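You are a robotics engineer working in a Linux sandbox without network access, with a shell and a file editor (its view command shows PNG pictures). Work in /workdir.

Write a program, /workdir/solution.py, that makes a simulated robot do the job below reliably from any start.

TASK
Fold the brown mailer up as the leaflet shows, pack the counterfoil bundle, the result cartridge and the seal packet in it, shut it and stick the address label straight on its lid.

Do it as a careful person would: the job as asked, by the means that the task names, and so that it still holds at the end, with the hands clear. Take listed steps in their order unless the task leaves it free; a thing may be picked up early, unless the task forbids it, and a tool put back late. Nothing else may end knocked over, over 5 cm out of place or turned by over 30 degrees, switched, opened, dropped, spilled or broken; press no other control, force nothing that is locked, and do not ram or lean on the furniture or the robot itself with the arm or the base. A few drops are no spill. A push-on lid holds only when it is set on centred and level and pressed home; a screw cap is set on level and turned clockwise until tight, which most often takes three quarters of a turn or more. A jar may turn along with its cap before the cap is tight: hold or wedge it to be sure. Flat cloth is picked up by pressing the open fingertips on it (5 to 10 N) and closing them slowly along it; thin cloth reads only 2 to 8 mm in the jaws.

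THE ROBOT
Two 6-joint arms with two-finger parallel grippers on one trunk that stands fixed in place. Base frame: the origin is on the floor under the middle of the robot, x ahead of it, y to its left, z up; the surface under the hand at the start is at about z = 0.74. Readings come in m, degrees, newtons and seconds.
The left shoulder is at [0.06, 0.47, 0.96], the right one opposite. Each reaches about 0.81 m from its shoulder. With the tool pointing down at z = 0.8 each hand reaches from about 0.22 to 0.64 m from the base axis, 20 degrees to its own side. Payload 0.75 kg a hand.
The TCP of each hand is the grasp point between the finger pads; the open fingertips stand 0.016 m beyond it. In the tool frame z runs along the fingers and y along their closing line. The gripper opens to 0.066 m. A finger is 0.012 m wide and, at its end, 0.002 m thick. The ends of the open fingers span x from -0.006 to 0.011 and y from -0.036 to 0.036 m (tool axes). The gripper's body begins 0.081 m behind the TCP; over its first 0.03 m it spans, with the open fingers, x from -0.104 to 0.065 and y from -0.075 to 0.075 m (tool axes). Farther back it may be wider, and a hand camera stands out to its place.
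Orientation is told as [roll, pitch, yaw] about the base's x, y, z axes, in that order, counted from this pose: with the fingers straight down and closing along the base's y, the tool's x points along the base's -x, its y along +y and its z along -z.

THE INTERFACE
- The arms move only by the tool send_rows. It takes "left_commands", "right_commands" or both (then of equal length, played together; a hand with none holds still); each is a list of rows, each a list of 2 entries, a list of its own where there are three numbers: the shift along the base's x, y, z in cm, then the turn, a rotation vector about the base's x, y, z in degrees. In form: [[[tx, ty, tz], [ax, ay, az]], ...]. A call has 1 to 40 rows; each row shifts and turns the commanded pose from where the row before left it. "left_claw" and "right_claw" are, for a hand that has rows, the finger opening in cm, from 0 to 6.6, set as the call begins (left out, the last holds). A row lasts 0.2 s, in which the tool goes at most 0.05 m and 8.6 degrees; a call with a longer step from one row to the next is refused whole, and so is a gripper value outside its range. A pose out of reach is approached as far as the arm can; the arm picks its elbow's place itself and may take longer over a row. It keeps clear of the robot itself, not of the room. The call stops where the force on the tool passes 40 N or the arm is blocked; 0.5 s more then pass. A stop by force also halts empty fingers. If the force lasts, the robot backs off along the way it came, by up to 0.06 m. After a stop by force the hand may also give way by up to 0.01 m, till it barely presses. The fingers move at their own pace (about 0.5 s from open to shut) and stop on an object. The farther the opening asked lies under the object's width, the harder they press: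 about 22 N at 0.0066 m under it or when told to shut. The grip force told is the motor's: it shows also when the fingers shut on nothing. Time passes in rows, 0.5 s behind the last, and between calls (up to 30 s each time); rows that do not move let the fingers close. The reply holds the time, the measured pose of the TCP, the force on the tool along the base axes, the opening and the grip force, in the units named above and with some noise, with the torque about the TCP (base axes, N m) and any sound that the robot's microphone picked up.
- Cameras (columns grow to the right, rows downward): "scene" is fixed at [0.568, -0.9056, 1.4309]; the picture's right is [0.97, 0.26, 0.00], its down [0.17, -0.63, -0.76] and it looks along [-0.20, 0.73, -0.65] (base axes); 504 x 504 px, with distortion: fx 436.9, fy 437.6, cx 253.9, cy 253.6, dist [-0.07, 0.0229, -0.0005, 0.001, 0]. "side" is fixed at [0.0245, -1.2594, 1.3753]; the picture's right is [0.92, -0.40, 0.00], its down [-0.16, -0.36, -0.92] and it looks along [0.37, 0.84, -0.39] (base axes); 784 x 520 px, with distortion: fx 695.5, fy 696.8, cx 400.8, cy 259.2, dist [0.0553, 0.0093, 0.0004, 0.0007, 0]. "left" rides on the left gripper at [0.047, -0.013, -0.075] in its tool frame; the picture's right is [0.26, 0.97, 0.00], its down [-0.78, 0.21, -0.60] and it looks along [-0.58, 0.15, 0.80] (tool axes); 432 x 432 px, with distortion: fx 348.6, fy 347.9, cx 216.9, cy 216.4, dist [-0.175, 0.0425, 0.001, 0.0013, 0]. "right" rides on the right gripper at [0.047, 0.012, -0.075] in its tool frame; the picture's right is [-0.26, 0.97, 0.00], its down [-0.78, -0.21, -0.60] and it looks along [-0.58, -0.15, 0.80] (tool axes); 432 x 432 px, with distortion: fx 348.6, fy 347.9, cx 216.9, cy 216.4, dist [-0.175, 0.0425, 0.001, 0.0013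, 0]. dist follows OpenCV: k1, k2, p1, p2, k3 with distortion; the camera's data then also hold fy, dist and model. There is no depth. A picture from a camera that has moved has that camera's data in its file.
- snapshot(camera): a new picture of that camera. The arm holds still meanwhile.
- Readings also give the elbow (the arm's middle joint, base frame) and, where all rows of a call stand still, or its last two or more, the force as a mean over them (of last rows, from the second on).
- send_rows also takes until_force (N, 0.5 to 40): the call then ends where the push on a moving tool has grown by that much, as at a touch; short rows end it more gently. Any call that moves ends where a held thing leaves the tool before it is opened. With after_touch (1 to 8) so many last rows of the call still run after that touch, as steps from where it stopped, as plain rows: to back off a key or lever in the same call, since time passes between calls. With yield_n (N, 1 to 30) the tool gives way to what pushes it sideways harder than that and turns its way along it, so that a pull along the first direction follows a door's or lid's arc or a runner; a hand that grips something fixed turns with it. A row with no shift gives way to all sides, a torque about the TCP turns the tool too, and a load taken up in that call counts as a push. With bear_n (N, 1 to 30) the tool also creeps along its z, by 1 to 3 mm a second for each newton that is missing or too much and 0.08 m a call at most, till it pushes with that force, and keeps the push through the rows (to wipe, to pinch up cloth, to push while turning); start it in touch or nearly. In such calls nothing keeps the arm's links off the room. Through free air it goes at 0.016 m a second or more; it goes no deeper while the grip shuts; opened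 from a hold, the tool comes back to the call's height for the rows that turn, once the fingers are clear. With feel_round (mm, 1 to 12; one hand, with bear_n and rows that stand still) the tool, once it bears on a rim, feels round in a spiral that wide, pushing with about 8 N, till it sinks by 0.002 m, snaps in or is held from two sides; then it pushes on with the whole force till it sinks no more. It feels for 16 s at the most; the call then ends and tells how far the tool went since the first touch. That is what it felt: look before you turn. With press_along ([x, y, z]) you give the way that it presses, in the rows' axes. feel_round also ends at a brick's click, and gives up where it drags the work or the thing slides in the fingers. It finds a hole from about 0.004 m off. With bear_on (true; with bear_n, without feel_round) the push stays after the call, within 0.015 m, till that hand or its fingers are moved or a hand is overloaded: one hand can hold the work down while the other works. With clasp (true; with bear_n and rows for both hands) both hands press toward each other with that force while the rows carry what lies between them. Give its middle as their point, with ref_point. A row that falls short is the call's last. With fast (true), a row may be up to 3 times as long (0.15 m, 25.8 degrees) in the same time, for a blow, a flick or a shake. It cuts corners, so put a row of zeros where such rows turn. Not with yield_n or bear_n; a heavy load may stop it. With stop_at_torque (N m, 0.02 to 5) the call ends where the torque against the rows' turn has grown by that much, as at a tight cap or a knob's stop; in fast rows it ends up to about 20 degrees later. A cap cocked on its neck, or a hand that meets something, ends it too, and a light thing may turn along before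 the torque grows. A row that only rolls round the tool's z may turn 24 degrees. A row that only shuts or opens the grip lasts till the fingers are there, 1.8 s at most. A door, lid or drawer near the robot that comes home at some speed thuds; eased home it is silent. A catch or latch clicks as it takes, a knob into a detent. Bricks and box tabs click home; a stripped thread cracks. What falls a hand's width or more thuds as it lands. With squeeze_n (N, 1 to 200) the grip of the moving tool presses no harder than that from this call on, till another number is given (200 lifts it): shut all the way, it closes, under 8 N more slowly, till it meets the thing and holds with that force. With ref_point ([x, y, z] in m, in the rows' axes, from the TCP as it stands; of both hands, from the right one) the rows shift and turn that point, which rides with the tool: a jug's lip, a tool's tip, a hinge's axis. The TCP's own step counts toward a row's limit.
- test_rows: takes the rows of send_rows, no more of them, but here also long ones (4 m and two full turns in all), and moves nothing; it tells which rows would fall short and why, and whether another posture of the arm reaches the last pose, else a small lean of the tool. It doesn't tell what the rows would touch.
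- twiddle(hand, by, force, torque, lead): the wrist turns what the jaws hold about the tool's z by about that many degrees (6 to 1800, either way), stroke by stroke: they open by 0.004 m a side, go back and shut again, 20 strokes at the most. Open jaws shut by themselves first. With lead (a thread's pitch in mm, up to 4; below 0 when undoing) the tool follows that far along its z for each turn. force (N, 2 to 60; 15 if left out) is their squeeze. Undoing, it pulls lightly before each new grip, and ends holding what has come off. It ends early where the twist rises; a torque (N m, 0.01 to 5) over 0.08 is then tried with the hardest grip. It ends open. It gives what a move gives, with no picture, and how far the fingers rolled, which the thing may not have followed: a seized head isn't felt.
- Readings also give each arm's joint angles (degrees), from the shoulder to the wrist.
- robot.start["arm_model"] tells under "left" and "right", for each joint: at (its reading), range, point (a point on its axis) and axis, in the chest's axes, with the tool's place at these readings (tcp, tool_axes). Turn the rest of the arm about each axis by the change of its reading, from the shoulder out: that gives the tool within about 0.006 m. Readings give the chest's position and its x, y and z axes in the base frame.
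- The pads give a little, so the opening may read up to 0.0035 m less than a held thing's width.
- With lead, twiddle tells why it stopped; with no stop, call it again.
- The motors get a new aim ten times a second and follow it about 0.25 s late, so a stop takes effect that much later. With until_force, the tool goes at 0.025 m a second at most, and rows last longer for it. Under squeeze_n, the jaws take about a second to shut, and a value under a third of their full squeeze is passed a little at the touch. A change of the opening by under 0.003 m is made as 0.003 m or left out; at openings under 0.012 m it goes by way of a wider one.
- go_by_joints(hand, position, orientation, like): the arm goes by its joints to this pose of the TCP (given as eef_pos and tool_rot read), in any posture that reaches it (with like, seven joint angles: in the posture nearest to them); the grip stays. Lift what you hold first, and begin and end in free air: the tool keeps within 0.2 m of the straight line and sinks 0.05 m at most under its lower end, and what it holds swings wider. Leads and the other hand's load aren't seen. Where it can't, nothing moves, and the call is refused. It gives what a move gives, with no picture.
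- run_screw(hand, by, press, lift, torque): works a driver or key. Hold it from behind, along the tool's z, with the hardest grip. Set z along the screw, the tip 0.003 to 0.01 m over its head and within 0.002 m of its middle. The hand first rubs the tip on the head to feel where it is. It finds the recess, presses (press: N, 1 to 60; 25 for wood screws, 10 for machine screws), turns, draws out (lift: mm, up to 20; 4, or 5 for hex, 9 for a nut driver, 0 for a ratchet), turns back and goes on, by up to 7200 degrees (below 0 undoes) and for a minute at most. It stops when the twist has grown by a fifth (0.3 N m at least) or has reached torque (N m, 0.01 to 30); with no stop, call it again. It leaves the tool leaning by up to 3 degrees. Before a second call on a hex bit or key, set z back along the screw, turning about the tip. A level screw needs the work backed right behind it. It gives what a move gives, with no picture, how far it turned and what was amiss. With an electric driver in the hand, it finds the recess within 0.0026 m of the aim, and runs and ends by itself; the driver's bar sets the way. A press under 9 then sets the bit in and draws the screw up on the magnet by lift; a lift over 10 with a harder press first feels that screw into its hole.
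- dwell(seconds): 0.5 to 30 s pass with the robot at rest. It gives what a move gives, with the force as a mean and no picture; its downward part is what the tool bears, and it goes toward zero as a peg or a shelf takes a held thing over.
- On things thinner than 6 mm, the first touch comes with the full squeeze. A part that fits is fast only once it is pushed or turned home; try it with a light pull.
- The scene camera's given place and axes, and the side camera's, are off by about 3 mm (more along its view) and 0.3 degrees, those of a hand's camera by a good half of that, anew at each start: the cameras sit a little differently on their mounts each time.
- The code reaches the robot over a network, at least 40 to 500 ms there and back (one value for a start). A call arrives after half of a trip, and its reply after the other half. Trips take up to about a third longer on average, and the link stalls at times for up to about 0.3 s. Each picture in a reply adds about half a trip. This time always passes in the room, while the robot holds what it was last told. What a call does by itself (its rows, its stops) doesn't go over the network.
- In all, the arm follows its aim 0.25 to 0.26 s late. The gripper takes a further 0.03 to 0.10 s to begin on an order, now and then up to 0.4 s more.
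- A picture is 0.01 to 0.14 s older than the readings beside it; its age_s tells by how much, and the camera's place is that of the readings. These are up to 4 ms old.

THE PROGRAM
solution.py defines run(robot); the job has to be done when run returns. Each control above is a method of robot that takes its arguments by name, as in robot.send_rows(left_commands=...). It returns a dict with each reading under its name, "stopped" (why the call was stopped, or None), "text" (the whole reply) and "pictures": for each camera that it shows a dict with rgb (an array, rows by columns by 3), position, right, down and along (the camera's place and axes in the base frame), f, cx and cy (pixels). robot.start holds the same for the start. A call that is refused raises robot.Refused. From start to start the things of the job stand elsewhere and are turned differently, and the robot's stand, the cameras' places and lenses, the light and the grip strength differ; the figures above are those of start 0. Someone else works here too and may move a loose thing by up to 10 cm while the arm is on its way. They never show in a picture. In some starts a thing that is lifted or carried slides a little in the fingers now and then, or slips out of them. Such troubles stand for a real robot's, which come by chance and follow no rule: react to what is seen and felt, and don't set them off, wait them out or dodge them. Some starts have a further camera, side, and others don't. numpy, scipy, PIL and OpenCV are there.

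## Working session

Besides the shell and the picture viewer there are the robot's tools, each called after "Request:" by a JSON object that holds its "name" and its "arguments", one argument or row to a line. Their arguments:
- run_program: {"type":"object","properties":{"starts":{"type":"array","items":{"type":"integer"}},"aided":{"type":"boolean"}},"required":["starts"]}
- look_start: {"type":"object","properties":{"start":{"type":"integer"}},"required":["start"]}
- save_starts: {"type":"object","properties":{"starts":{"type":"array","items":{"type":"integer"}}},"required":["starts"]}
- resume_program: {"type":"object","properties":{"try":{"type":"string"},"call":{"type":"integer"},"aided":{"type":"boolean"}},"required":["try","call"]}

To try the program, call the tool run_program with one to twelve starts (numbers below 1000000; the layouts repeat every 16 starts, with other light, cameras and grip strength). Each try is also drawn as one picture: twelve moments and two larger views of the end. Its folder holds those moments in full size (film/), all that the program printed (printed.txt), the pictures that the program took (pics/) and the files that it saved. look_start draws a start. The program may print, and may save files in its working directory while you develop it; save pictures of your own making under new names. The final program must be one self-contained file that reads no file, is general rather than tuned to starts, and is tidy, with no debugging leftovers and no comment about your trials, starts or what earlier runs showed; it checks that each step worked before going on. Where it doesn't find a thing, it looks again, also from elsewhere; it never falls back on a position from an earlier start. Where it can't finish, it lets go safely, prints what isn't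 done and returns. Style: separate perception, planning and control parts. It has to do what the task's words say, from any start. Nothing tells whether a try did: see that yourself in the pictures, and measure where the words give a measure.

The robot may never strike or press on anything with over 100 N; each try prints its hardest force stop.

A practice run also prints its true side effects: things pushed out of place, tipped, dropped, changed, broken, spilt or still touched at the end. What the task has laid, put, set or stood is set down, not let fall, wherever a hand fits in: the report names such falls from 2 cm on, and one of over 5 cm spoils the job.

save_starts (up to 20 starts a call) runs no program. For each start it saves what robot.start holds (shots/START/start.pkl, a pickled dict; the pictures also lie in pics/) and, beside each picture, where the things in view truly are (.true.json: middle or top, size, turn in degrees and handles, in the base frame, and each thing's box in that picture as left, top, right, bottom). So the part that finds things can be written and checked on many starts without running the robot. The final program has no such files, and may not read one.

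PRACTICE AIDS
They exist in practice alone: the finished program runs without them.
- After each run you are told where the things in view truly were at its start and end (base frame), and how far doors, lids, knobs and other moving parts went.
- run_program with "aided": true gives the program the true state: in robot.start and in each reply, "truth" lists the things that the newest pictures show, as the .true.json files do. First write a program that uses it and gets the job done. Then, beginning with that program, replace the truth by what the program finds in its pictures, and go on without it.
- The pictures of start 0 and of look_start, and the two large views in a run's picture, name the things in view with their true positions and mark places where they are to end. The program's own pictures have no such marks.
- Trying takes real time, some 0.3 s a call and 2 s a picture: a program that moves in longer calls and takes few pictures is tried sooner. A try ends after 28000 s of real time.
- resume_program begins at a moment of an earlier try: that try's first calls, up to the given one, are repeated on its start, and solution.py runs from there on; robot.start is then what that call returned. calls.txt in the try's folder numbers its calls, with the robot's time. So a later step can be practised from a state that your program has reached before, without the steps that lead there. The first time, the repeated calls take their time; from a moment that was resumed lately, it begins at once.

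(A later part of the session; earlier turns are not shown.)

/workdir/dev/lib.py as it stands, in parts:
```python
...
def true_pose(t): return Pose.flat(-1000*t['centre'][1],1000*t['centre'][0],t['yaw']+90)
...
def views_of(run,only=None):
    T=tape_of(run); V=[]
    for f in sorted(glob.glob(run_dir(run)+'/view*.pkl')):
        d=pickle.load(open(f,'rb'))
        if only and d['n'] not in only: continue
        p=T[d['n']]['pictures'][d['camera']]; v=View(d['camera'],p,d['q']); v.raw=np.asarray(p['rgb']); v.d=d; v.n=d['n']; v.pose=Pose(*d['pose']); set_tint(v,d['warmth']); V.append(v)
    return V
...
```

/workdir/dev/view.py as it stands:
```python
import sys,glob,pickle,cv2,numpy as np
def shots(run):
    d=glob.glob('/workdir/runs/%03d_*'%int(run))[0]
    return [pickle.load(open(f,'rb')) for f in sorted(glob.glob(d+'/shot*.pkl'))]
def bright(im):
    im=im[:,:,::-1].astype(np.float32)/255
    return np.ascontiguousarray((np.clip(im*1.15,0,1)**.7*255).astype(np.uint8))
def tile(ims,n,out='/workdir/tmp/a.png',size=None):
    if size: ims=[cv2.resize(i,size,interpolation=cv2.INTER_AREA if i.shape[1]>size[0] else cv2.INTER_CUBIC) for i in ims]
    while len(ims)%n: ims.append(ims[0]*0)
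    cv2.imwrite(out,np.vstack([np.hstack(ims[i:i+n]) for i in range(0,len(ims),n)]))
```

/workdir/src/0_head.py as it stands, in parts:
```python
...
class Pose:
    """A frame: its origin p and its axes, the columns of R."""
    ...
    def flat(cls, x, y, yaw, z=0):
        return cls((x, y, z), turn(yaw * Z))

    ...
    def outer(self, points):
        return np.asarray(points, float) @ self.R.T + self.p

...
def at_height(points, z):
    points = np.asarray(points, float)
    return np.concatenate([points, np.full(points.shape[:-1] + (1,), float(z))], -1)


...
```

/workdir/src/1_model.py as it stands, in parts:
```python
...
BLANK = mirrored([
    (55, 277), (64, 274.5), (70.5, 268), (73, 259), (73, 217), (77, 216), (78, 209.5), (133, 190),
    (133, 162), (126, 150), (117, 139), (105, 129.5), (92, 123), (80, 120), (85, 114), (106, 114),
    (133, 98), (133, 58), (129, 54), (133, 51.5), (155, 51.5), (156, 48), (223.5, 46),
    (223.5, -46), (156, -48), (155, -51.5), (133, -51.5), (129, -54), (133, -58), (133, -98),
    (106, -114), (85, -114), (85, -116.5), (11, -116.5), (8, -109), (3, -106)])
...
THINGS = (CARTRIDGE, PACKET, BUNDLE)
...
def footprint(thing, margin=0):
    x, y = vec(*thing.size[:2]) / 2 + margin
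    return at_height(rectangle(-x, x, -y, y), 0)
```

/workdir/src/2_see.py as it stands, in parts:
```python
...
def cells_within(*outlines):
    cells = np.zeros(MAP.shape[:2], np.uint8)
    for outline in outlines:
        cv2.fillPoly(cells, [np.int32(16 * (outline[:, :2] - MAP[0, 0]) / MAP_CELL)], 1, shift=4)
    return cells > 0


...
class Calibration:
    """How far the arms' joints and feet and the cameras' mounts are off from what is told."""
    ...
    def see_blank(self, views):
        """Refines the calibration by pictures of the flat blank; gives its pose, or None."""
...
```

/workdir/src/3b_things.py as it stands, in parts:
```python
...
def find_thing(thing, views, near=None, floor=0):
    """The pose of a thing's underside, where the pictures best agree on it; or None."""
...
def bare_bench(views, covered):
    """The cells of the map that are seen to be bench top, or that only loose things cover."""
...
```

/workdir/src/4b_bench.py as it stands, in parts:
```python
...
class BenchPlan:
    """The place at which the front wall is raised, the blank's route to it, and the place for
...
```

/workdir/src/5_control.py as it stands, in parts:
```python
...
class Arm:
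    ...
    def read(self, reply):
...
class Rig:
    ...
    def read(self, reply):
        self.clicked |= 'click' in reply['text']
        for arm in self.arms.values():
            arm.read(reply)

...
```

Request:
{"name": "run_program", "arguments": {
  "starts": [36,32,49,56,34,37,41,42],
  "aided": true
}}

```text
start 36: the program ran to its end; ended at 946 s after 494 calls; force stops 0; side effects: none; picture: runs/086_start36/film.png
truly, at the start (base frame, m): brown mailer middle [0.382, 0.169, 0.741], turned -94.0 degrees; counterfoil bundle middle [0.297, 0.482, 0.748], turned -121.0 degrees; brown mailer inside top [0.385, 0.169, 0.743], turned -94.0 degrees; result cartridge middle [0.515, 0.362, 0.748], turned -143.0 degrees; seal packet middle [0.553, 0.475, 0.748], turned -101.0 degrees; address label middle [0.508, -0.284, 0.815], turned -94.0 degrees; brown mailer right front ear middle [0.292, 0.067, 0.741], turned to -0.0 degrees (shut 90.0, open 0.0); brown mailer right outer wall middle [0.373, 0.048, 0.741], turned to -0.0 degrees (shut 90.0, open 0.0); brown mailer right wall top middle [0.37, 0.012, 0.741], turned to -0.0 degrees (shut 90.0, open 0.0); brown mailer right inner wall middle [0.368, -0.022, 0.741], turned to -0.0 degrees (shut 90.0, open 0.0); brown mailer front wall middle [0.298, 0.175, 0.741], turned to 0.0 degrees (shut 90.0, open 0.0); brown mailer left inner wall middle [0.395, 0.36, 0.741], turned to -0.0 degrees (shut 90.0, open 0.0); brown mailer right back ear middle [0.456, 0.056, 0.741], turned to 0.0 degrees (shut 90.0, open 0.0); brown mailer left wall top middle [0.393, 0.325, 0.741], turned to -0.0 degrees (shut 90.0, open 0.0); brown mailer left outer wall middle [0.39, 0.29, 0.741], turned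 to -0.0 degrees (shut 90.0, open 0.0); brown mailer left front ear middle [0.307, 0.282, 0.741], turned to -0.0 degrees (shut 90.0, open 0.0)
truly, at the end (base frame, m): brown mailer middle [0.39, -0.002, 0.741], turned -84.0 degrees; counterfoil bundle middle [0.395, -0.003, 0.768], turned 6.0 degrees; brown mailer inside top [0.394, -0.002, 0.743], turned -84.0 degrees; result cartridge middle [0.388, 0.024, 0.751], turned -176.0 degrees; seal packet middle [0.395, -0.03, 0.751], turned -173.0 degrees; address label middle [0.397, -0.024, 0.806], turned -84.0 degrees; brown mailer lid middle [0.39, -0.002, 0.804], turned to 91.5 degrees (shut 90.0, open 0.0); brown mailer right wall top middle [0.399, -0.087, 0.807], turned to 84.3 degrees (shut 90.0, open 0.0); brown mailer front wall middle [0.338, -0.008, 0.774], turned to 89.2 degrees (shut 90.0, open 0.0); brown mailer tuck flap middle [0.341, -0.008, 0.773], turned to 88.1 degrees (shut 90.0, open 0.0); brown mailer left wall top middle [0.381, 0.082, 0.806], turned to 94.0 degrees (shut 90.0, open 0.0); brown mailer right lid wing middle [0.399, -0.073, 0.781], turned to 103.2 degrees (shut 90.0, open 0.0); brown mailer right front ear middle [0.37, -0.09, 0.773], turned to 89.5 degrees (shut 90.0, open 0.0); brown mailer right inner wall middle [0.399, -0.083, 0.776], turned to 95.0 degrees (shut 90.0, open 0.0); brown mailer right outer wall middle [0.399, -0.09, 0.774], turned to 89.6 degrees (shut 90.0, open 0.0); brown mailer left lid wing middle [0.384, 0.071, 0.781], turned to 99.2 degrees (shut 90.0, open 0.0)
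truly, parts that move: brown mailer right front ear turns from 90 (shut) to 0 (open) degrees: -0 at the start, -32.1 to 172 on the way, 89.5 at the end; brown mailer right outer wall turns from 90 (shut) to 0 (open) degrees: -0 at the start, -0 to 90.4 on the way, 89.6 at the end; brown mailer right wall top turns from 90 (shut) to 0 (open) degrees: -0 at the start, -0.2 to 99.3 on the way, 84.3 at the end; brown mailer right inner wall turns from 90 (shut) to 0 (open) degrees: -0 at the start, -0 to 111.2 on the way, 95 at the end; brown mailer front wall turns from 90 (shut) to 0 (open) degrees: 0 at the start, 0 to 148 on the way, 89.2 at the end; brown mailer left inner wall turns from 90 (shut) to 0 (open) degrees: -0 at the start, -0 to 111 on the way, 85.4 at the end; brown mailer right back ear turns from 90 (shut) to 0 (open) degrees: 0 at the start, 0 to 172 on the way, 89.5 at the end; brown mailer left wall top turns from 90 (shut) to 0 (open) degrees: -0 at the start, -0.2 to 99.6 on the way, 94 at the end

start 32: the program ran to its end; ended at 1036 s after 545 calls; force stops 0; side effects: none; picture: runs/086_start32/film.png
truly, at the start (base frame, m): brown mailer middle [0.419, -0.15, 0.741], turned -115.0 degrees; counterfoil bundle middle [0.543, 0.123, 0.748], turned 85.0 degrees; brown mailer inside top [0.422, -0.152, 0.743], turned -115.0 degrees; result cartridge middle [0.469, 0.241, 0.748], turned 87.0 degrees; seal packet middle [0.573, 0.299, 0.748], turned -179.0 degrees; address label middle [0.398, -0.409, 0.815], turned -85.0 degrees; brown mailer right outer wall middle [0.367, -0.259, 0.741], turned to -0.0 degrees (shut 90.0, open 0.0); brown mailer right front ear middle [0.298, -0.212, 0.741], turned to -0.0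 degrees (shut 90.0, open 0.0); brown mailer right wall top middle [0.352, -0.292, 0.741], turned to -0.0 degrees (shut 90.0, open 0.0); brown mailer front wall middle [0.343, -0.114, 0.741], turned to 0.0 degrees (shut 90.0, open 0.0); brown mailer right back ear middle [0.447, -0.282, 0.741], turned to 0.0 degrees (shut 90.0, open 0.0); brown mailer right inner wall middle [0.337, -0.323, 0.741], turned to -0.0 degrees (shut 90.0, open 0.0); brown mailer back wall middle [0.495, -0.186, 0.741], turned to -0.0 degrees (shut 90.0, open 0.0); label feeder middle [0.443, -0.405, 0.777], turned -85.0 degrees; brown mailer left front ear middle [0.39, -0.017, 0.741], turned to -0.0 degrees (shut 90.0, open 0.0); brown mailer left inner wall middle [0.501, 0.024, 0.741], turned to -0.0 degrees (shut 90.0, open 0.0)
truly, at the end (base frame, m): brown mailer middle [0.383, -0.004, 0.741], turned -59.0 degrees; counterfoil bundle middle [0.384, -0.003, 0.768], turned -150.0 degrees; brown mailer inside top [0.387, -0.002, 0.743], turned -59.0 degrees; result cartridge middle [0.366, 0.022, 0.751], turned 28.0 degrees; seal packet middle [0.398, -0.025, 0.751], turned -150.0 degrees; address label middle [0.397, -0.02, 0.806], turned -60.0 degrees; brown mailer lid middle [0.384, -0.004, 0.804], turned to 91.5 degrees (shut 90.0, open 0.0); brown mailer right wall top middle [0.428, -0.076, 0.806], turned to 93.3 degrees (shut 90.0, open 0.0); brown mailer front wall middle [0.339, -0.031, 0.774], turned to 89.2 degrees (shut 90.0, open 0.0); brown mailer tuck flap middle [0.342, -0.029, 0.773], turned to 88.1 degrees (shut 90.0, open 0.0); brown mailer left wall top middle [0.339, 0.069, 0.806], turned to 94.7 degrees (shut 90.0, open 0.0); brown mailer right lid wing middle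 [0.422, -0.064, 0.781], turned to 103.2 degrees (shut 90.0, open 0.0); brown mailer right front ear middle [0.403, -0.092, 0.773], turned to 89.4 degrees (shut 90.0, open 0.0); brown mailer right inner wall middle [0.426, -0.073, 0.774], turned to 86.1 degrees (shut 90.0, open 0.0); label feeder middle [0.443, -0.405, 0.777], turned -85.0 degrees; brown mailer right outer wall middle [0.43, -0.079, 0.774], turned to 89.6 degrees (shut 90.0, open 0.0)
truly, parts that move: brown mailer right outer wall turns from 90 (shut) to 0 (open) degrees: -0 at the start, -0 to 90.5 on the way, 89.6 at the end; brown mailer right front ear turns from 90 (shut) to 0 (open) degrees: -0 at the start, -25.9 to 172 on the way, 89.4 at the end; brown mailer right wall top turns from 90 (shut) to 0 (open) degrees: -0 at the start, -0.2 to 99.1 on the way, 93.3 at the end; brown mailer front wall turns from 90 (shut) to 0 (open) degrees: 0 at the start, 0 to 145.8 on the way, 89.2 at the end; brown mailer right back ear turns from 90 (shut) to 0 (open) degrees: 0 at the start, 0 to 172 on the way, 89.5 at the end; brown mailer right inner wall turns from 90 (shut) to 0 (open) degrees: -0 at the start, -0 to 111.3 on the way, 86.1 at the end; brown mailer back wall turns from 90 (shut) to 0 (open) degrees: -0 at the start, -0 to 91.2 on the way, 91.2 at the end; brown mailer left front ear turns from 90 (shut) to 0 (open) degrees: -0 at the start, -25.9 to 172 on the way, 89.5 at the end

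start 49: the program ran to its end; ended at 1168 s after 507 calls; force stops 0; side effects: none; picture: runs/086_start49/film.png
truly, at the start (base frame, m): brown mailer middle [0.339, -0.114, 0.741], turned -98.0 degrees; counterfoil bundle middle [0.519, 0.205, 0.748], turned 155.0 degrees; brown mailer inside top [0.343, -0.115, 0.743], turned -98.0 degrees; result cartridge middle [0.379, 0.19, 0.748], turned -8.0 degrees; seal packet middle [0.498, 0.073, 0.748], turned 111.0 degrees; address label middle [0.29, -0.432, 0.815], turned -108.0 degrees; brown mailer left inner wall middle [0.366, 0.076, 0.741], turned to -0.0 degrees (shut 90.0, open 0.0); brown mailer left wall top middle [0.361, 0.041, 0.741], turned to -0.0 degrees (shut 90.0, open 0.0); brown mailer left outer wall middle [0.356, 0.006, 0.741], turned to -0.0 degrees (shut 90.0, open 0.0); brown mailer left front ear middle [0.273, 0.004, 0.741], turned to -0.0 degrees (shut 90.0, open 0.0); brown mailer left back ear middle [0.436, -0.02, 0.741], turned to 0.0 degrees (shut 90.0, open 0.0); brown mailer right outer wall middle [0.321, -0.234, 0.741], turned to -0.0 degrees (shut 90.0, open 0.0); brown mailer front wall middle [0.256, -0.102, 0.741], turned to 0.0 degrees (shut 90.0, open 0.0); brown mailer right front ear middle [0.242, -0.209, 0.741], turned to -0.0 degrees (shut 90.0, open 0.0); brown mailer right wall top middle [0.316, -0.269, 0.741], turned to -0.0 degrees (shut 90.0, open 0.0); brown mailer right back ear middle [0.405, -0.232, 0.741], turned to 0.0 degrees (shut 90.0, open 0.0)
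truly, at the end (base frame, m): brown mailer middle [0.386, 0.0, 0.741], turned -51.0 degrees; counterfoil bundle middle [0.39, 0.003, 0.768], turned 40.0 degrees; brown mailer inside top [0.389, 0.002, 0.743], turned -51.0 degrees; result cartridge middle [0.37, 0.023, 0.751], turned -143.0 degrees; seal packet middle [0.407, -0.019, 0.751], turned -141.0 degrees; address label middle [0.401, -0.014, 0.806], turned -52.0 degrees; brown mailer lid middle [0.386, 0.0, 0.804], turned to 91.5 degrees (shut 90.0, open 0.0); brown mailer right wall top middle [0.439, -0.067, 0.806], turned to 91.2 degrees (shut 90.0, open 0.0); brown mailer front wall middle [0.345, -0.033, 0.774], turned to 89.2 degrees (shut 90.0, open 0.0); brown mailer tuck flap middle [0.348, -0.031, 0.773], turned to 88.1 degrees (shut 90.0, open 0.0); brown mailer left wall top middle [0.332, 0.066, 0.806], turned to 94.0 degrees (shut 90.0, open 0.0); brown mailer right lid wing middle [0.432, -0.055, 0.781], turned to 103.2 degrees (shut 90.0, open 0.0); brown mailer right front ear middle [0.416, -0.085, 0.773], turned to 89.5 degrees (shut 90.0, open 0.0); brown mailer right inner wall middle [0.437, -0.064, 0.775], turned to 88.2 degrees (shut 90.0, open 0.0); brown mailer left lid wing middle [0.341, 0.057, 0.781], turned to 100.6 degrees (shut 90.0, open 0.0); brown mailer right outer wall middle [0.441, -0.069, 0.774], turned to 89.6 degrees (shut 90.0, open 0.0)
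truly, parts that move: brown mailer left inner wall turns from 90 (shut) to 0 (open) degrees: -0 at the start, -0 to 111 on the way, 85.3 at the end; brown mailer left wall top turns from 90 (shut) to 0 (open) degrees: -0 at the start, -0.1 to 99.6 on the way, 94 at the end; brown mailer left outer wall turns from 90 (shut) to 0 (open) degrees: -0 at the start, -0 to 90.4 on the way, 89.6 at the end; brown mailer left front ear turns from 90 (shut) to 0 (open) degrees: -0 at the start, -37.4 to 172 on the way, 89.5 at the end; brown mailer left back ear turns from 90 (shut) to 0 (open) degrees: 0 at the start, 0 to 172 on the way, 89.5 at the end; brown mailer right outer wall turns from 90 (shut) to 0 (open) degrees: -0 at the start, -0 to 90.4 on the way, 89.6 at the end; brown mailer front wall turns from 90 (shut) to 0 (open) degrees: 0 at the start, 0 to 149.2 on the way, 89.2 at the end; brown mailer right front ear turns from 90 (shut) to 0 (open) degrees: -0 at the start, -37.4 to 172 on the way, 89.5 at the end

start 56: the program ran to its end; ended at 153 s after 63 calls; force stops 0; side effects: none; picture: runs/086_start56/film.png
truly, at the start (base frame, m): brown mailer middle [0.336, -0.104, 0.741], turned -92.0 degrees; counterfoil bundle middle [0.583, 0.135, 0.748], turned 47.0 degrees; brown mailer inside top [0.34, -0.104, 0.743], turned -92.0 degrees; result cartridge middle [0.342, 0.187, 0.748], turned -136.0 degrees; seal packet middle [0.476, 0.134, 0.748], turned 42.0 degrees; address label middle [0.342, -0.48, 0.815], turned -67.0 degrees; brown mailer left inner wall middle [0.344, 0.088, 0.741], turned to -0.0 degrees (shut 90.0, open 0.0); brown mailer left wall top middle [0.343, 0.053, 0.741], turned to -0.0 degrees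 (shut 90.0, open 0.0); brown mailer left outer wall middle [0.341, 0.017, 0.741], turned to -0.0 degrees (shut 90.0, open 0.0); brown mailer left front ear middle [0.258, 0.007, 0.741], turned to -0.0 degrees (shut 90.0, open 0.0); brown mailer left back ear middle [0.423, 0.0, 0.741], turned to 0.0 degrees (shut 90.0, open 0.0); brown mailer right wall top middle [0.33, -0.261, 0.741], turned to -0.0 degrees (shut 90.0, open 0.0); brown mailer right outer wall middle [0.331, -0.225, 0.741], turned to -0.0 degrees (shut 90.0, open 0.0); brown mailer right inner wall middle [0.328, -0.295, 0.741], turned to -0.0 degrees (shut 90.0, open 0.0); brown mailer right back ear middle [0.414, -0.215, 0.741], turned to 0.0 degrees (shut 90.0, open 0.0); brown mailer right front ear middle [0.249, -0.208, 0.741], turned to -0.0 degrees (shut 90.0, open 0.0)
truly, at the end (base frame, m): brown mailer middle [0.336, -0.104, 0.741], turned -92.0 degrees; counterfoil bundle middle [0.64, 0.179, 0.748], turned -15.0 degrees; brown mailer inside top [0.34, -0.104, 0.743], turned -92.0 degrees; result cartridge middle [0.529, 0.22, 0.748], turned -15.0 degrees; seal packet middle [0.476, 0.134, 0.748], turned 42.0 degrees; address label middle [0.342, -0.48, 0.815], turned -67.0 degrees; brown mailer right inner wall middle [0.328, -0.295, 0.741], turned to -0.0 degrees (shut 90.0, open 0.0); brown mailer right wall top middle [0.33, -0.261, 0.741], turned to -0.0 degrees (shut 90.0, open 0.0); label feeder middle [0.384, -0.462, 0.777], turned -67.0 degrees; brown mailer right outer wall middle [0.331, -0.225, 0.741], turned to -0.0 degrees (shut 90.0, open 0.0); brown mailer right back ear middle [0.414, -0.215, 0.741], turned to 0.0 degrees (shut 90.0, open 0.0); brown mailer right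 front ear middle [0.249, -0.208, 0.741], turned to -0.0 degrees (shut 90.0, open 0.0); brown mailer right lid wing middle [0.498, -0.211, 0.741], turned to 0.0 degrees (shut 90.0, open 0.0); brown mailer left lid wing middle [0.506, -0.01, 0.741], turned to 0.0 degrees (shut 90.0, open 0.0); brown mailer back wall middle [0.42, -0.107, 0.741], turned to -0.0 degrees (shut 90.0, open 0.0); brown mailer front wall middle [0.252, -0.1, 0.741], turned to 0.0 degrees (shut 90.0, open 0.0)
truly, parts that move: brown mailer left inner wall turns from 90 (shut) to 0 (open) degrees: -0 at the start, -0 to -0 on the way, -0 at the end; brown mailer left wall top turns from 90 (shut) to 0 (open) degrees: -0 at the start, -0 to -0 on the way, -0 at the end; brown mailer left outer wall turns from 90 (shut) to 0 (open) degrees: -0 at the start, -0 to -0 on the way, -0 at the end; brown mailer left front ear turns from 90 (shut) to 0 (open) degrees: -0 at the start, -0 to -0 on the way, -0 at the end; brown mailer left back ear turns from 90 (shut) to 0 (open) degrees: 0 at the start, 0 to 0 on the way, 0 at the end; brown mailer right wall top turns from 90 (shut) to 0 (open) degrees: -0 at the start, -0 to -0 on the way, -0 at the end; brown mailer right outer wall turns from 90 (shut) to 0 (open) degrees: -0 at the start, -0 to -0 on the way, -0 at the end; brown mailer right inner wall turns from 90 (shut) to 0 (open) degrees: -0 at the start, -0 to -0 on the way, -0 at the end

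start 34: the program ran to its end; ended at 1036 s after 520 calls; force stops 0; side effects: none; picture: runs/086_start34/film.png
truly, at the start (base frame, m): brown mailer middle [0.293, -0.132, 0.741], turned -93.0 degrees; counterfoil bundle middle [0.423, 0.084, 0.748], turned -125.0 degrees; brown mailer inside top [0.297, -0.132, 0.743], turned -93.0 degrees; result cartridge middle [0.385, 0.256, 0.748], turned -17.0 degrees; seal packet middle [0.53, 0.144, 0.748], turned -9.0 degrees; address label middle [0.42, -0.406, 0.815], turned -76.0 degrees; brown mailer right back ear middle [0.369, -0.243, 0.741], turned to 0.0 degrees (shut 90.0, open 0.0); brown mailer back wall middle [0.377, -0.136, 0.741], turned to -0.0 degrees (shut 90.0, open 0.0); brown mailer right lid wing middle [0.453, -0.241, 0.741], turned to 0.0 degrees (shut 90.0, open 0.0); brown mailer right outer wall middle [0.286, -0.252, 0.741], turned to -0.0 degrees (shut 90.0, open 0.0); brown mailer lid middle [0.459, -0.14, 0.741], turned to -0.0 degrees (shut 90.0, open 0.0); brown mailer right wall top middle [0.284, -0.288, 0.741], turned to -0.0 degrees (shut 90.0, open 0.0); brown mailer right inner wall middle [0.283, -0.323, 0.741], turned to -0.0 degrees (shut 90.0, open 0.0); brown mailer left inner wall middle [0.302, 0.06, 0.741], turned to -0.0 degrees (shut 90.0, open 0.0); brown mailer right front ear middle [0.205, -0.235, 0.741], turned to -0.0 degrees (shut 90.0, open 0.0); brown mailer left wall top middle [0.301, 0.025, 0.741], turned to -0.0 degrees (shut 90.0, open 0.0)
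truly, at the end (base frame, m): brown mailer middle [0.384, 0.003, 0.741], turned -88.0 degrees; counterfoil bundle middle [0.388, 0.003, 0.768], turned -178.0 degrees; brown mailer inside top [0.388, 0.003, 0.743], turned -88.0 degrees; result cartridge middle [0.384, 0.03, 0.751], turned -179.0 degrees; seal packet middle [0.39, -0.023, 0.751], turned 2.0 degrees; address label middle [0.391, -0.019, 0.806], turned -87.0 degrees; brown mailer lid middle [0.385, 0.003, 0.804], turned to 91.5 degrees (shut 90.0, open 0.0); brown mailer right wall top middle [0.388, -0.082, 0.807], turned to 89.4 degrees (shut 90.0, open 0.0); brown mailer front wall middle [0.332, 0.001, 0.774], turned to 89.2 degrees (shut 90.0, open 0.0); brown mailer tuck flap middle [0.335, 0.001, 0.773], turned to 88.1 degrees (shut 90.0, open 0.0); brown mailer left wall top middle [0.381, 0.088, 0.806], turned to 93.7 degrees (shut 90.0, open 0.0); brown mailer right lid wing middle [0.389, -0.068, 0.781], turned to 103.2 degrees (shut 90.0, open 0.0); brown mailer right front ear middle [0.359, -0.083, 0.773], turned to 89.4 degrees (shut 90.0, open 0.0); brown mailer right inner wall middle [0.388, -0.078, 0.775], turned to 90.0 degrees (shut 90.0, open 0.0); brown mailer right outer wall middle [0.388, -0.085, 0.774], turned to 89.6 degrees (shut 90.0, open 0.0); brown mailer left lid wing middle [0.383, 0.076, 0.781], turned to 99.5 degrees (shut 90.0, open 0.0)
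truly, parts that move: brown mailer right back ear turns from 90 (shut) to 0 (open) degrees: 0 at the start, 0 to 172 on the way, 89.5 at the end; brown mailer back wall turns from 90 (shut) to 0 (open) degrees: -0 at the start, -0 to 91.2 on the way, 91.2 at the end; brown mailer right lid wing turns from 90 (shut) to 0 (open) degrees: 0 at the start, 0 to 172 on the way, 103.2 at the end; brown mailer right outer wall turns from 90 (shut) to 0 (open) degrees: -0 at the start, -0 to 90.4 on the way, 89.6 at the end; brown mailer lid turns from 90 (shut) to 0 (open) degrees: -0 at the start, -1.1 to 91.5 on the way, 91.5 at the end; brown mailer right wall top turns from 90 (shut) to 0 (open) degrees: -0 at the start, -0.1 to 99.1 on the way, 89.4 at the end; brown mailer right inner wall turns from 90 (shut) to 0 (open) degrees: -0 at the start, -0 to 111.1 on the way, 90 at the end; brown mailer left inner wall turns from 90 (shut) to 0 (open) degrees: -0 at the start, -0 to 110.3 on the way, 85.7 at the end

start 37: the program ran to its end; ended at 990 s after 476 calls; force stops 0; side effects: none; picture: runs/086_start37/film.png
truly, at the start (base frame, m): brown mailer middle [0.343, 0.082, 0.741], turned -57.0 degrees; counterfoil bundle middle [0.525, 0.414, 0.748], turned 104.0 degrees; brown mailer inside top [0.346, 0.084, 0.743], turned -57.0 degrees; result cartridge middle [0.375, 0.373, 0.748], turned -33.0 degrees; seal packet middle [0.64, 0.316, 0.748], turned 129.0 degrees; address label middle [0.471, -0.371, 0.815], turned -60.0 degrees; brown mailer left inner wall middle [0.239, 0.243, 0.741], turned to -0.0 degrees (shut 90.0, open 0.0); brown mailer right front ear middle [0.331, -0.053, 0.741], turned to -0.0 degrees (shut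 90.0, open 0.0); brown mailer left back ear middle [0.354, 0.217, 0.741], turned to 0.0 degrees (shut 90.0, open 0.0); brown mailer left wall top middle [0.258, 0.214, 0.741], turned to -0.0 degrees (shut 90.0, open 0.0); brown mailer right outer wall middle [0.408, -0.02, 0.741], turned to -0.0 degrees (shut 90.0, open 0.0); brown mailer left lid wing middle [0.428, 0.256, 0.741], turned to 0.0 degrees (shut 90.0, open 0.0); brown mailer right wall top middle [0.427, -0.05, 0.741], turned to -0.0 degrees (shut 90.0, open 0.0); brown mailer left outer wall middle [0.277, 0.183, 0.741], turned to -0.0 degrees (shut 90.0, open 0.0); brown mailer right inner wall middle [0.446, -0.08, 0.741], turned to -0.0 degrees (shut 90.0, open 0.0); brown mailer front wall middle [0.272, 0.036, 0.741], turned to 0.0 degrees (shut 90.0, open 0.0)
truly, at the end (base frame, m): brown mailer middle [0.383, 0.005, 0.741], turned -90.0 degrees; counterfoil bundle middle [0.389, 0.004, 0.768], turned -179.0 degrees; brown mailer inside top [0.387, 0.004, 0.743], turned -90.0 degrees; result cartridge middle [0.386, 0.031, 0.751], turned 177.0 degrees; seal packet middle [0.386, -0.022, 0.751], turned 180.0 degrees; address label middle [0.39, -0.015, 0.806], turned -91.0 degrees; brown mailer lid middle [0.383, 0.005, 0.804], turned to 91.5 degrees (shut 90.0, open 0.0); brown mailer right wall top middle [0.382, -0.081, 0.806], turned to 91.8 degrees (shut 90.0, open 0.0); brown mailer front wall middle [0.331, 0.005, 0.774], turned to 89.2 degrees (shut 90.0, open 0.0); brown mailer tuck flap middle [0.334, 0.005, 0.773], turned to 88.1 degrees (shut 90.0, open 0.0); brown mailer left wall top middle [0.384, 0.09, 0.806], turned to 92.6 degrees (shut 90.0, open 0.0); brown mailer right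 lid wing middle [0.384, -0.067, 0.781], turned to 103.2 degrees (shut 90.0, open 0.0); brown mailer right front ear middle [0.353, -0.08, 0.773], turned to 89.4 degrees (shut 90.0, open 0.0); brown mailer right inner wall middle [0.382, -0.077, 0.775], turned to 87.5 degrees (shut 90.0, open 0.0); brown mailer left lid wing middle [0.385, 0.078, 0.781], turned to 99.6 degrees (shut 90.0, open 0.0); brown mailer right outer wall middle [0.382, -0.084, 0.774], turned to 89.6 degrees (shut 90.0, open 0.0)
truly, parts that move: brown mailer left inner wall turns from 90 (shut) to 0 (open) degrees: -0 at the start, -0 to 110.5 on the way, 86.8 at the end; brown mailer right front ear turns from 90 (shut) to 0 (open) degrees: -0 at the start, -37.5 to 172 on the way, 89.4 at the end; brown mailer left back ear turns from 90 (shut) to 0 (open) degrees: 0 at the start, 0 to 172 on the way, 89.5 at the end; brown mailer left wall top turns from 90 (shut) to 0 (open) degrees: -0 at the start, -0.2 to 99.6 on the way, 92.6 at the end; brown mailer right outer wall turns from 90 (shut) to 0 (open) degrees: -0 at the start, -0 to 90.4 on the way, 89.6 at the end; brown mailer left lid wing turns from 90 (shut) to 0 (open) degrees: 0 at the start, 0 to 172 on the way, 99.6 at the end; brown mailer right wall top turns from 90 (shut) to 0 (open) degrees: -0 at the start, -0.6 to 99.5 on the way, 91.8 at the end; brown mailer left outer wall turns from 90 (shut) to 0 (open) degrees: -0 at the start, -0 to 90.4 on the way, 89.6 at the end

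start 41: the program ran to its end; ended at 1084 s after 510 calls; force stops 0; side effects: none; picture: runs/086_start41/film.png
truly, at the start (base frame, m): brown mailer middle [0.349, -0.103, 0.741], turned -60.0 degrees; counterfoil bundle middle [0.337, 0.168, 0.748], turned 15.0 degrees; brown mailer inside top [0.353, -0.101, 0.743], turned -60.0 degrees; result cartridge middle [0.635, 0.259, 0.748], turned 70.0 degrees; seal packet middle [0.549, 0.151, 0.748], turned -122.0 degrees; address label middle [0.555, -0.419, 0.815], turned -100.0 degrees; brown mailer right outer wall middle [0.41, -0.207, 0.741], turned to -0.0 degrees (shut 90.0, open 0.0); brown mailer right front ear middle [0.332, -0.237, 0.741], turned to -0.0 degrees (shut 90.0, open 0.0); brown mailer right wall top middle [0.428, -0.238, 0.741], turned to -0.0 degrees (shut 90.0, open 0.0); brown mailer right inner wall middle [0.446, -0.269, 0.741], turned to -0.0 degrees (shut 90.0, open 0.0); brown mailer front wall middle [0.277, -0.145, 0.741], turned to 0.0 degrees (shut 90.0, open 0.0); brown mailer right back ear middle [0.475, -0.154, 0.741], turned to 0.0 degrees (shut 90.0, open 0.0); brown mailer back wall middle [0.422, -0.06, 0.741], turned to -0.0 degrees (shut 90.0, open 0.0); brown mailer right lid wing middle [0.544, -0.106, 0.741], turned to 0.0 degrees (shut 90.0, open 0.0); brown mailer left front ear middle [0.224, -0.051, 0.741], turned to -0.0 degrees (shut 90.0, open 0.0); brown mailer left inner wall middle [0.253, 0.063, 0.741], turned to -0.0 degrees (shut 90.0, open 0.0)
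truly, at the end (base frame, m): brown mailer middle [0.397, 0.007, 0.741], turned -92.0 degrees; counterfoil bundle middle [0.4, 0.007, 0.768], turned -2.0 degrees; brown mailer inside top [0.401, 0.006, 0.743], turned -92.0 degrees; result cartridge middle [0.401, 0.033, 0.751], turned 174.0 degrees; seal packet middle [0.398, -0.021, 0.751], turned 177.0 degrees; address label middle [0.403, -0.015, 0.806], turned -94.0 degrees; brown mailer lid middle [0.398, 0.007, 0.804], turned to 91.5 degrees (shut 90.0, open 0.0); brown mailer right wall top middle [0.394, -0.079, 0.806], turned to 92.8 degrees (shut 90.0, open 0.0); brown mailer front wall middle [0.345, 0.009, 0.774], turned to 89.2 degrees (shut 90.0, open 0.0); brown mailer tuck flap middle [0.348, 0.008, 0.773], turned to 88.1 degrees (shut 90.0, open 0.0); brown mailer left wall top middle [0.401, 0.092, 0.806], turned to 94.0 degrees (shut 90.0, open 0.0); brown mailer right lid wing middle [0.396, -0.065, 0.781], turned to 103.2 degrees (shut 90.0, open 0.0); brown mailer right front ear middle [0.365, -0.077, 0.773], turned to 89.4 degrees (shut 90.0, open 0.0); brown mailer right inner wall middle [0.394, -0.075, 0.775], turned to 86.5 degrees (shut 90.0, open 0.0); brown mailer left lid wing middle [0.402, 0.079, 0.781], turned to 100.0 degrees (shut 90.0, open 0.0); brown mailer right outer wall middle [0.394, -0.082, 0.774], turned to 89.6 degrees (shut 90.0, open 0.0)
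truly, parts that move: brown mailer right outer wall turns from 90 (shut) to 0 (open) degrees: -0 at the start, -0 to 90.4 on the way, 89.6 at the end; brown mailer right front ear turns from 90 (shut) to 0 (open) degrees: -0 at the start, -27.9 to 172 on the way, 89.4 at the end; brown mailer right wall top turns from 90 (shut) to 0 (open) degrees: -0 at the start, -0.1 to 99.3 on the way, 92.8 at the end; brown mailer right inner wall turns from 90 (shut) to 0 (open) degrees: -0 at the start, -0 to 111 on the way, 86.5 at the end; brown mailer front wall turns from 90 (shut) to 0 (open) degrees: 0 at the start, 0 to 147 on the way, 89.2 at the end; brown mailer right back ear turns from 90 (shut) to 0 (open) degrees: 0 at the start, 0 to 172 on the way, 89.5 at the end; brown mailer back wall turns from 90 (shut) to 0 (open) degrees: -0 at the start, -0 to 91.2 on the way, 91.2 at the end; brown mailer right lid wing turns from 90 (shut) to 0 (open) degrees: 0 at the start, 0 to 172 on the way, 103.2 at the end

start 42: the program ran to its end; ended at 1198 s after 533 calls; force stops 0; side effects: none; picture: runs/086_start42/film.png
truly, at the start (base frame, m): brown mailer middle [0.316, -0.02, 0.741], turned -115.0 degrees; counterfoil bundle middle [0.254, 0.283, 0.748], turned 102.0 degrees; brown mailer inside top [0.32, -0.022, 0.743], turned -115.0 degrees; result cartridge middle [0.361, 0.35, 0.748], turned 107.0 degrees; seal packet middle [0.476, 0.249, 0.748], turned 10.0 degrees; address label middle [0.409, -0.392, 0.815], turned -93.0 degrees; brown mailer right back ear middle [0.346, -0.153, 0.741], turned to 0.0 degrees (shut 90.0, open 0.0); brown mailer back wall middle [0.393, -0.056, 0.741], turned to -0.0 degrees (shut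 90.0, open 0.0); brown mailer right outer wall middle [0.265, -0.13, 0.741], turned to -0.0 degrees (shut 90.0, open 0.0); brown mailer left inner wall middle [0.397, 0.154, 0.741], turned to -0.0 degrees (shut 90.0, open 0.0); brown mailer right wall top middle [0.25, -0.163, 0.741], turned to -0.0 degrees (shut 90.0, open 0.0); brown mailer right lid wing middle [0.424, -0.182, 0.741], turned to 0.0 degrees (shut 90.0, open 0.0); brown mailer lid middle [0.467, -0.09, 0.741], turned to -0.0 degrees (shut 90.0, open 0.0); brown mailer left wall top middle [0.382, 0.122, 0.741], turned to -0.0 degrees (shut 90.0, open 0.0); brown mailer right inner wall middle [0.235, -0.194, 0.741], turned to -0.0 degrees (shut 90.0, open 0.0); brown mailer right front ear middle [0.196, -0.083, 0.741], turned to -0.0 degrees (shut 90.0, open 0.0)
truly, at the end (base frame, m): brown mailer middle [0.381, 0.001, 0.741], turned -90.0 degrees; counterfoil bundle middle [0.384, 0.0, 0.768], turned -1.0 degrees; brown mailer inside top [0.385, 0.001, 0.743], turned -90.0 degrees; result cartridge middle [0.381, 0.027, 0.751], turned -4.0 degrees; seal packet middle [0.381, -0.027, 0.751], turned -1.0 degrees; address label middle [0.385, -0.021, 0.806], turned -91.0 degrees; brown mailer lid middle [0.381, 0.001, 0.804], turned to 91.5 degrees (shut 90.0, open 0.0); brown mailer right wall top middle [0.38, -0.084, 0.806], turned to 94.1 degrees (shut 90.0, open 0.0); brown mailer front wall middle [0.329, 0.001, 0.774], turned to 89.2 degrees (shut 90.0, open 0.0); brown mailer tuck flap middle [0.332, 0.001, 0.773], turned to 88.1 degrees (shut 90.0, open 0.0); brown mailer right lid wing middle [0.382, -0.071, 0.781], turned to 103.2 degrees (shut 90.0, open 0.0); brown mailer left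 wall top middle [0.381, 0.086, 0.806], turned to 94.0 degrees (shut 90.0, open 0.0); brown mailer right front ear middle [0.351, -0.084, 0.773], turned to 89.5 degrees (shut 90.0, open 0.0); brown mailer right inner wall middle [0.38, -0.081, 0.774], turned to 85.2 degrees (shut 90.0, open 0.0); brown mailer right outer wall middle [0.38, -0.088, 0.774], turned to 89.6 degrees (shut 90.0, open 0.0); brown mailer left lid wing middle [0.383, 0.074, 0.781], turned to 99.3 degrees (shut 90.0, open 0.0)
truly, parts that move: brown mailer right back ear turns from 90 (shut) to 0 (open) degrees: 0 at the start, 0 to 172 on the way, 89.5 at the end; brown mailer back wall turns from 90 (shut) to 0 (open) degrees: -0 at the start, -0 to 91.2 on the way, 91.2 at the end; brown mailer right outer wall turns from 90 (shut) to 0 (open) degrees: -0 at the start, -0 to 90.4 on the way, 89.6 at the end; brown mailer left inner wall turns from 90 (shut) to 0 (open) degrees: -0 at the start, -0 to 111.3 on the way, 85.3 at the end; brown mailer right wall top turns from 90 (shut) to 0 (open) degrees: -0 at the start, -0.1 to 99 on the way, 94.1 at the end; brown mailer right lid wing turns from 90 (shut) to 0 (open) degrees: 0 at the start, 0 to 172 on the way, 103.2 at the end; brown mailer lid turns from 90 (shut) to 0 (open) degrees: -0 at the start, -0.7 to 91.5 on the way, 91.5 at the end; brown mailer left wall top turns from 90 (shut) to 0 (open) degrees: -0 at the start, -0.3 to 99.5 on the way, 94 at the end
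```

```bash
cd /workdir; W=200 ./st 086_start56 make_room | tail -22; W=200 ./st 085_start40 make_room set_out| grep -e shift -e put_down; cat > tmp/plan.py <<'E'
exec(open('/workdir/dev/lib.py').read())
def survey_of(run):
    V=views_of(run,range(28)); c=Calibration()
    for v in V: v.pose=v.told
    blank=c.see_blank(V); things={t:find_thing(t,V) or true_pose(V[-1].d['truth'][t.name])*Pose.flat(0,0,90) for t in THINGS}; label=true_pose(V[-1].d['truth']['address label'])*Pose(75*Z)
    covered = cells_within(blank.outer(at_height(BLANK, 0)),*(things[t].outer(footprint(t, 12)) for t in THINGS))
    bare=bare_bench(V,covered)
    return V,c,blank,things,label,bare,BenchPlan(bare,label,blank)
def draw(things,plan,bare,extra=()):
    im=np.zeros(bare.shape+(3,),np.uint8); im[bare]=200; im[plan.aside<0]//=2; im[plan.free<0,2]=255
    for t,p in list(things.items())+list(extra): im[cells_within(p.outer(footprint(t)))]=(255,0,0) if (t,p) not in extra else (0,200,0)
    return cv2.resize(im[50:190][::-1,:230],None,fx=2.5,fy=2.5,interpolation=cv2.INTER_NEAREST)
if __name__=='__main__':
    ims=[]
    for run in sys.argv[1:]:
        V,c,blank,things,label,bare,plan=survey_of(run); ims.append(draw(things,plan,bare))
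    ims+=[cv2.resize(bright(V[k].raw),ims[0].shape[1::-1]) for k in (0,2)]
    tile(ims,2)
E
python3 tmp/plan.py 085_start40 086_start56
```

```text
== make_room at call 0
3 look_round |L -384,-72,263 e-1,-1,0 F3,4,1 w66 |R 180,-54,264 e0,-1,1 F-3,4,1 w66 | box=104,336,-2 cb=-135,583,8,137,0 rc=-187,342,8,-46,0 sp=-134,476,8,132,0 al=480,342,75,23,0
   .. find_thing ('result', '-189,343,45')
   .. find_thing ('seal p', '-135,475,43')
   .. find_thing ('counte', '-139,587,47')
   .. fit_label None
   .. fit_label None
   .. fit_label [-24.3, -6.7, np.float64(-34.9)]
shift [-2.6  0.1  0. ] [16] blank 101,336,-2 things ['-189,343,45', '-135,475,43', '-139,587,47'] label -201,229,90 route ['0,402,0', '25,396,0']
39 travel |R -272,-218,126 e1,-1,1 F6,1,-1 w66 | box=101,336,-2
   .. find_thing ('result', '-187,341,43')
   .. find_thing ('result', '-188,341,44')
47 put_down |L -330,182,30 e-2,-1,-2 F-4,-7,2 w43 | rc=-220,529,36,75,1
   .. slide_in_grip 0.5
49 put_down |L -330,182,3 e-3,-1,0 F-3,-7,5 w43 | rc=-220,529,9,75,0
   .. find_thing ('counte', '-136,582,47')
   .. find_thing ('counte', '-136,583,47')
58 put_down |L -293,292,32 e-1,-1,-2 F-3,-6,2 w46 | cb=-179,640,34,77,7
   .. slide_in_grip 0.0
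60 put_down |L -293,293,4 e-2,0,-1 F-4,-8,4 w44 | cb=-179,640,8,75,0
EXC Failure('there is no room for the seal packet') [('f', 2353), ('make_room', 2198), ('insist', 1293), ('park', 2012)]
shift [-2.9  0.5  0. ] [16] blank 101,337,-2 things ['-189,343,45', '-135,475,43', '-138,587,47'] label 477,342,23 route ['0,402,0', '0,372,0']
45 put_down |L -349,-69,33 e0,-1,1 F3,3,-4 w43 | rc=-249,280,39,-15,0
47 put_down |L -349,-71,2 e-2,-2,-1 F-3,-2,6 w43 | rc=-250,279,9,-15,0
57 put_down |L -291,274,34 e0,1,0 F-1,-3,1 w46 | cb=-178,618,36,77,7
59 put_down |L -291,276,5 e0,1,0 F-4,-9,3 w45 | cb=-177,620,9,75,2
69 put_down |L -329,170,31 e-2,-2,-1 F1,3,-3 w35 | sp=-220,516,37,-105,1
71 put_down |L -330,170,2 e-3,-3,-1 F-4,-7,6 w35 | sp=-220,516,8,-105,0
```

View /workdir/tmp/a.png

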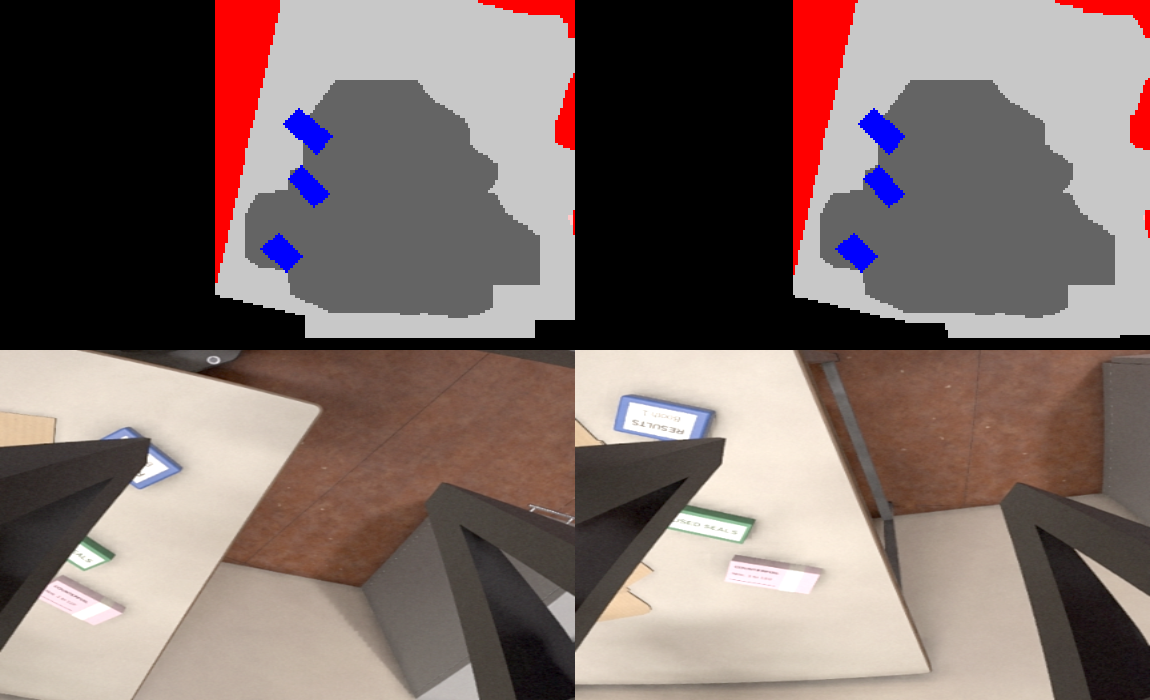

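```bash
cd /workdir && cat > tmp/t.py <<'E'
exec(open('/workdir/dev/lib.py').read())
V=views_of('086_start56',range(40)); print([(v.n,v.camera) for v in V[16:]])
tile([bright(V[k].raw) for k in (1,3,16,17,-2,-1)],3,size=(380,380))
E
python3 tmp/t.py
```

```text
[(27, 'scene'), (30, 'right'), (32, 'right'), (34, 'right'), (36, 'right'), (38, 'right')]
```

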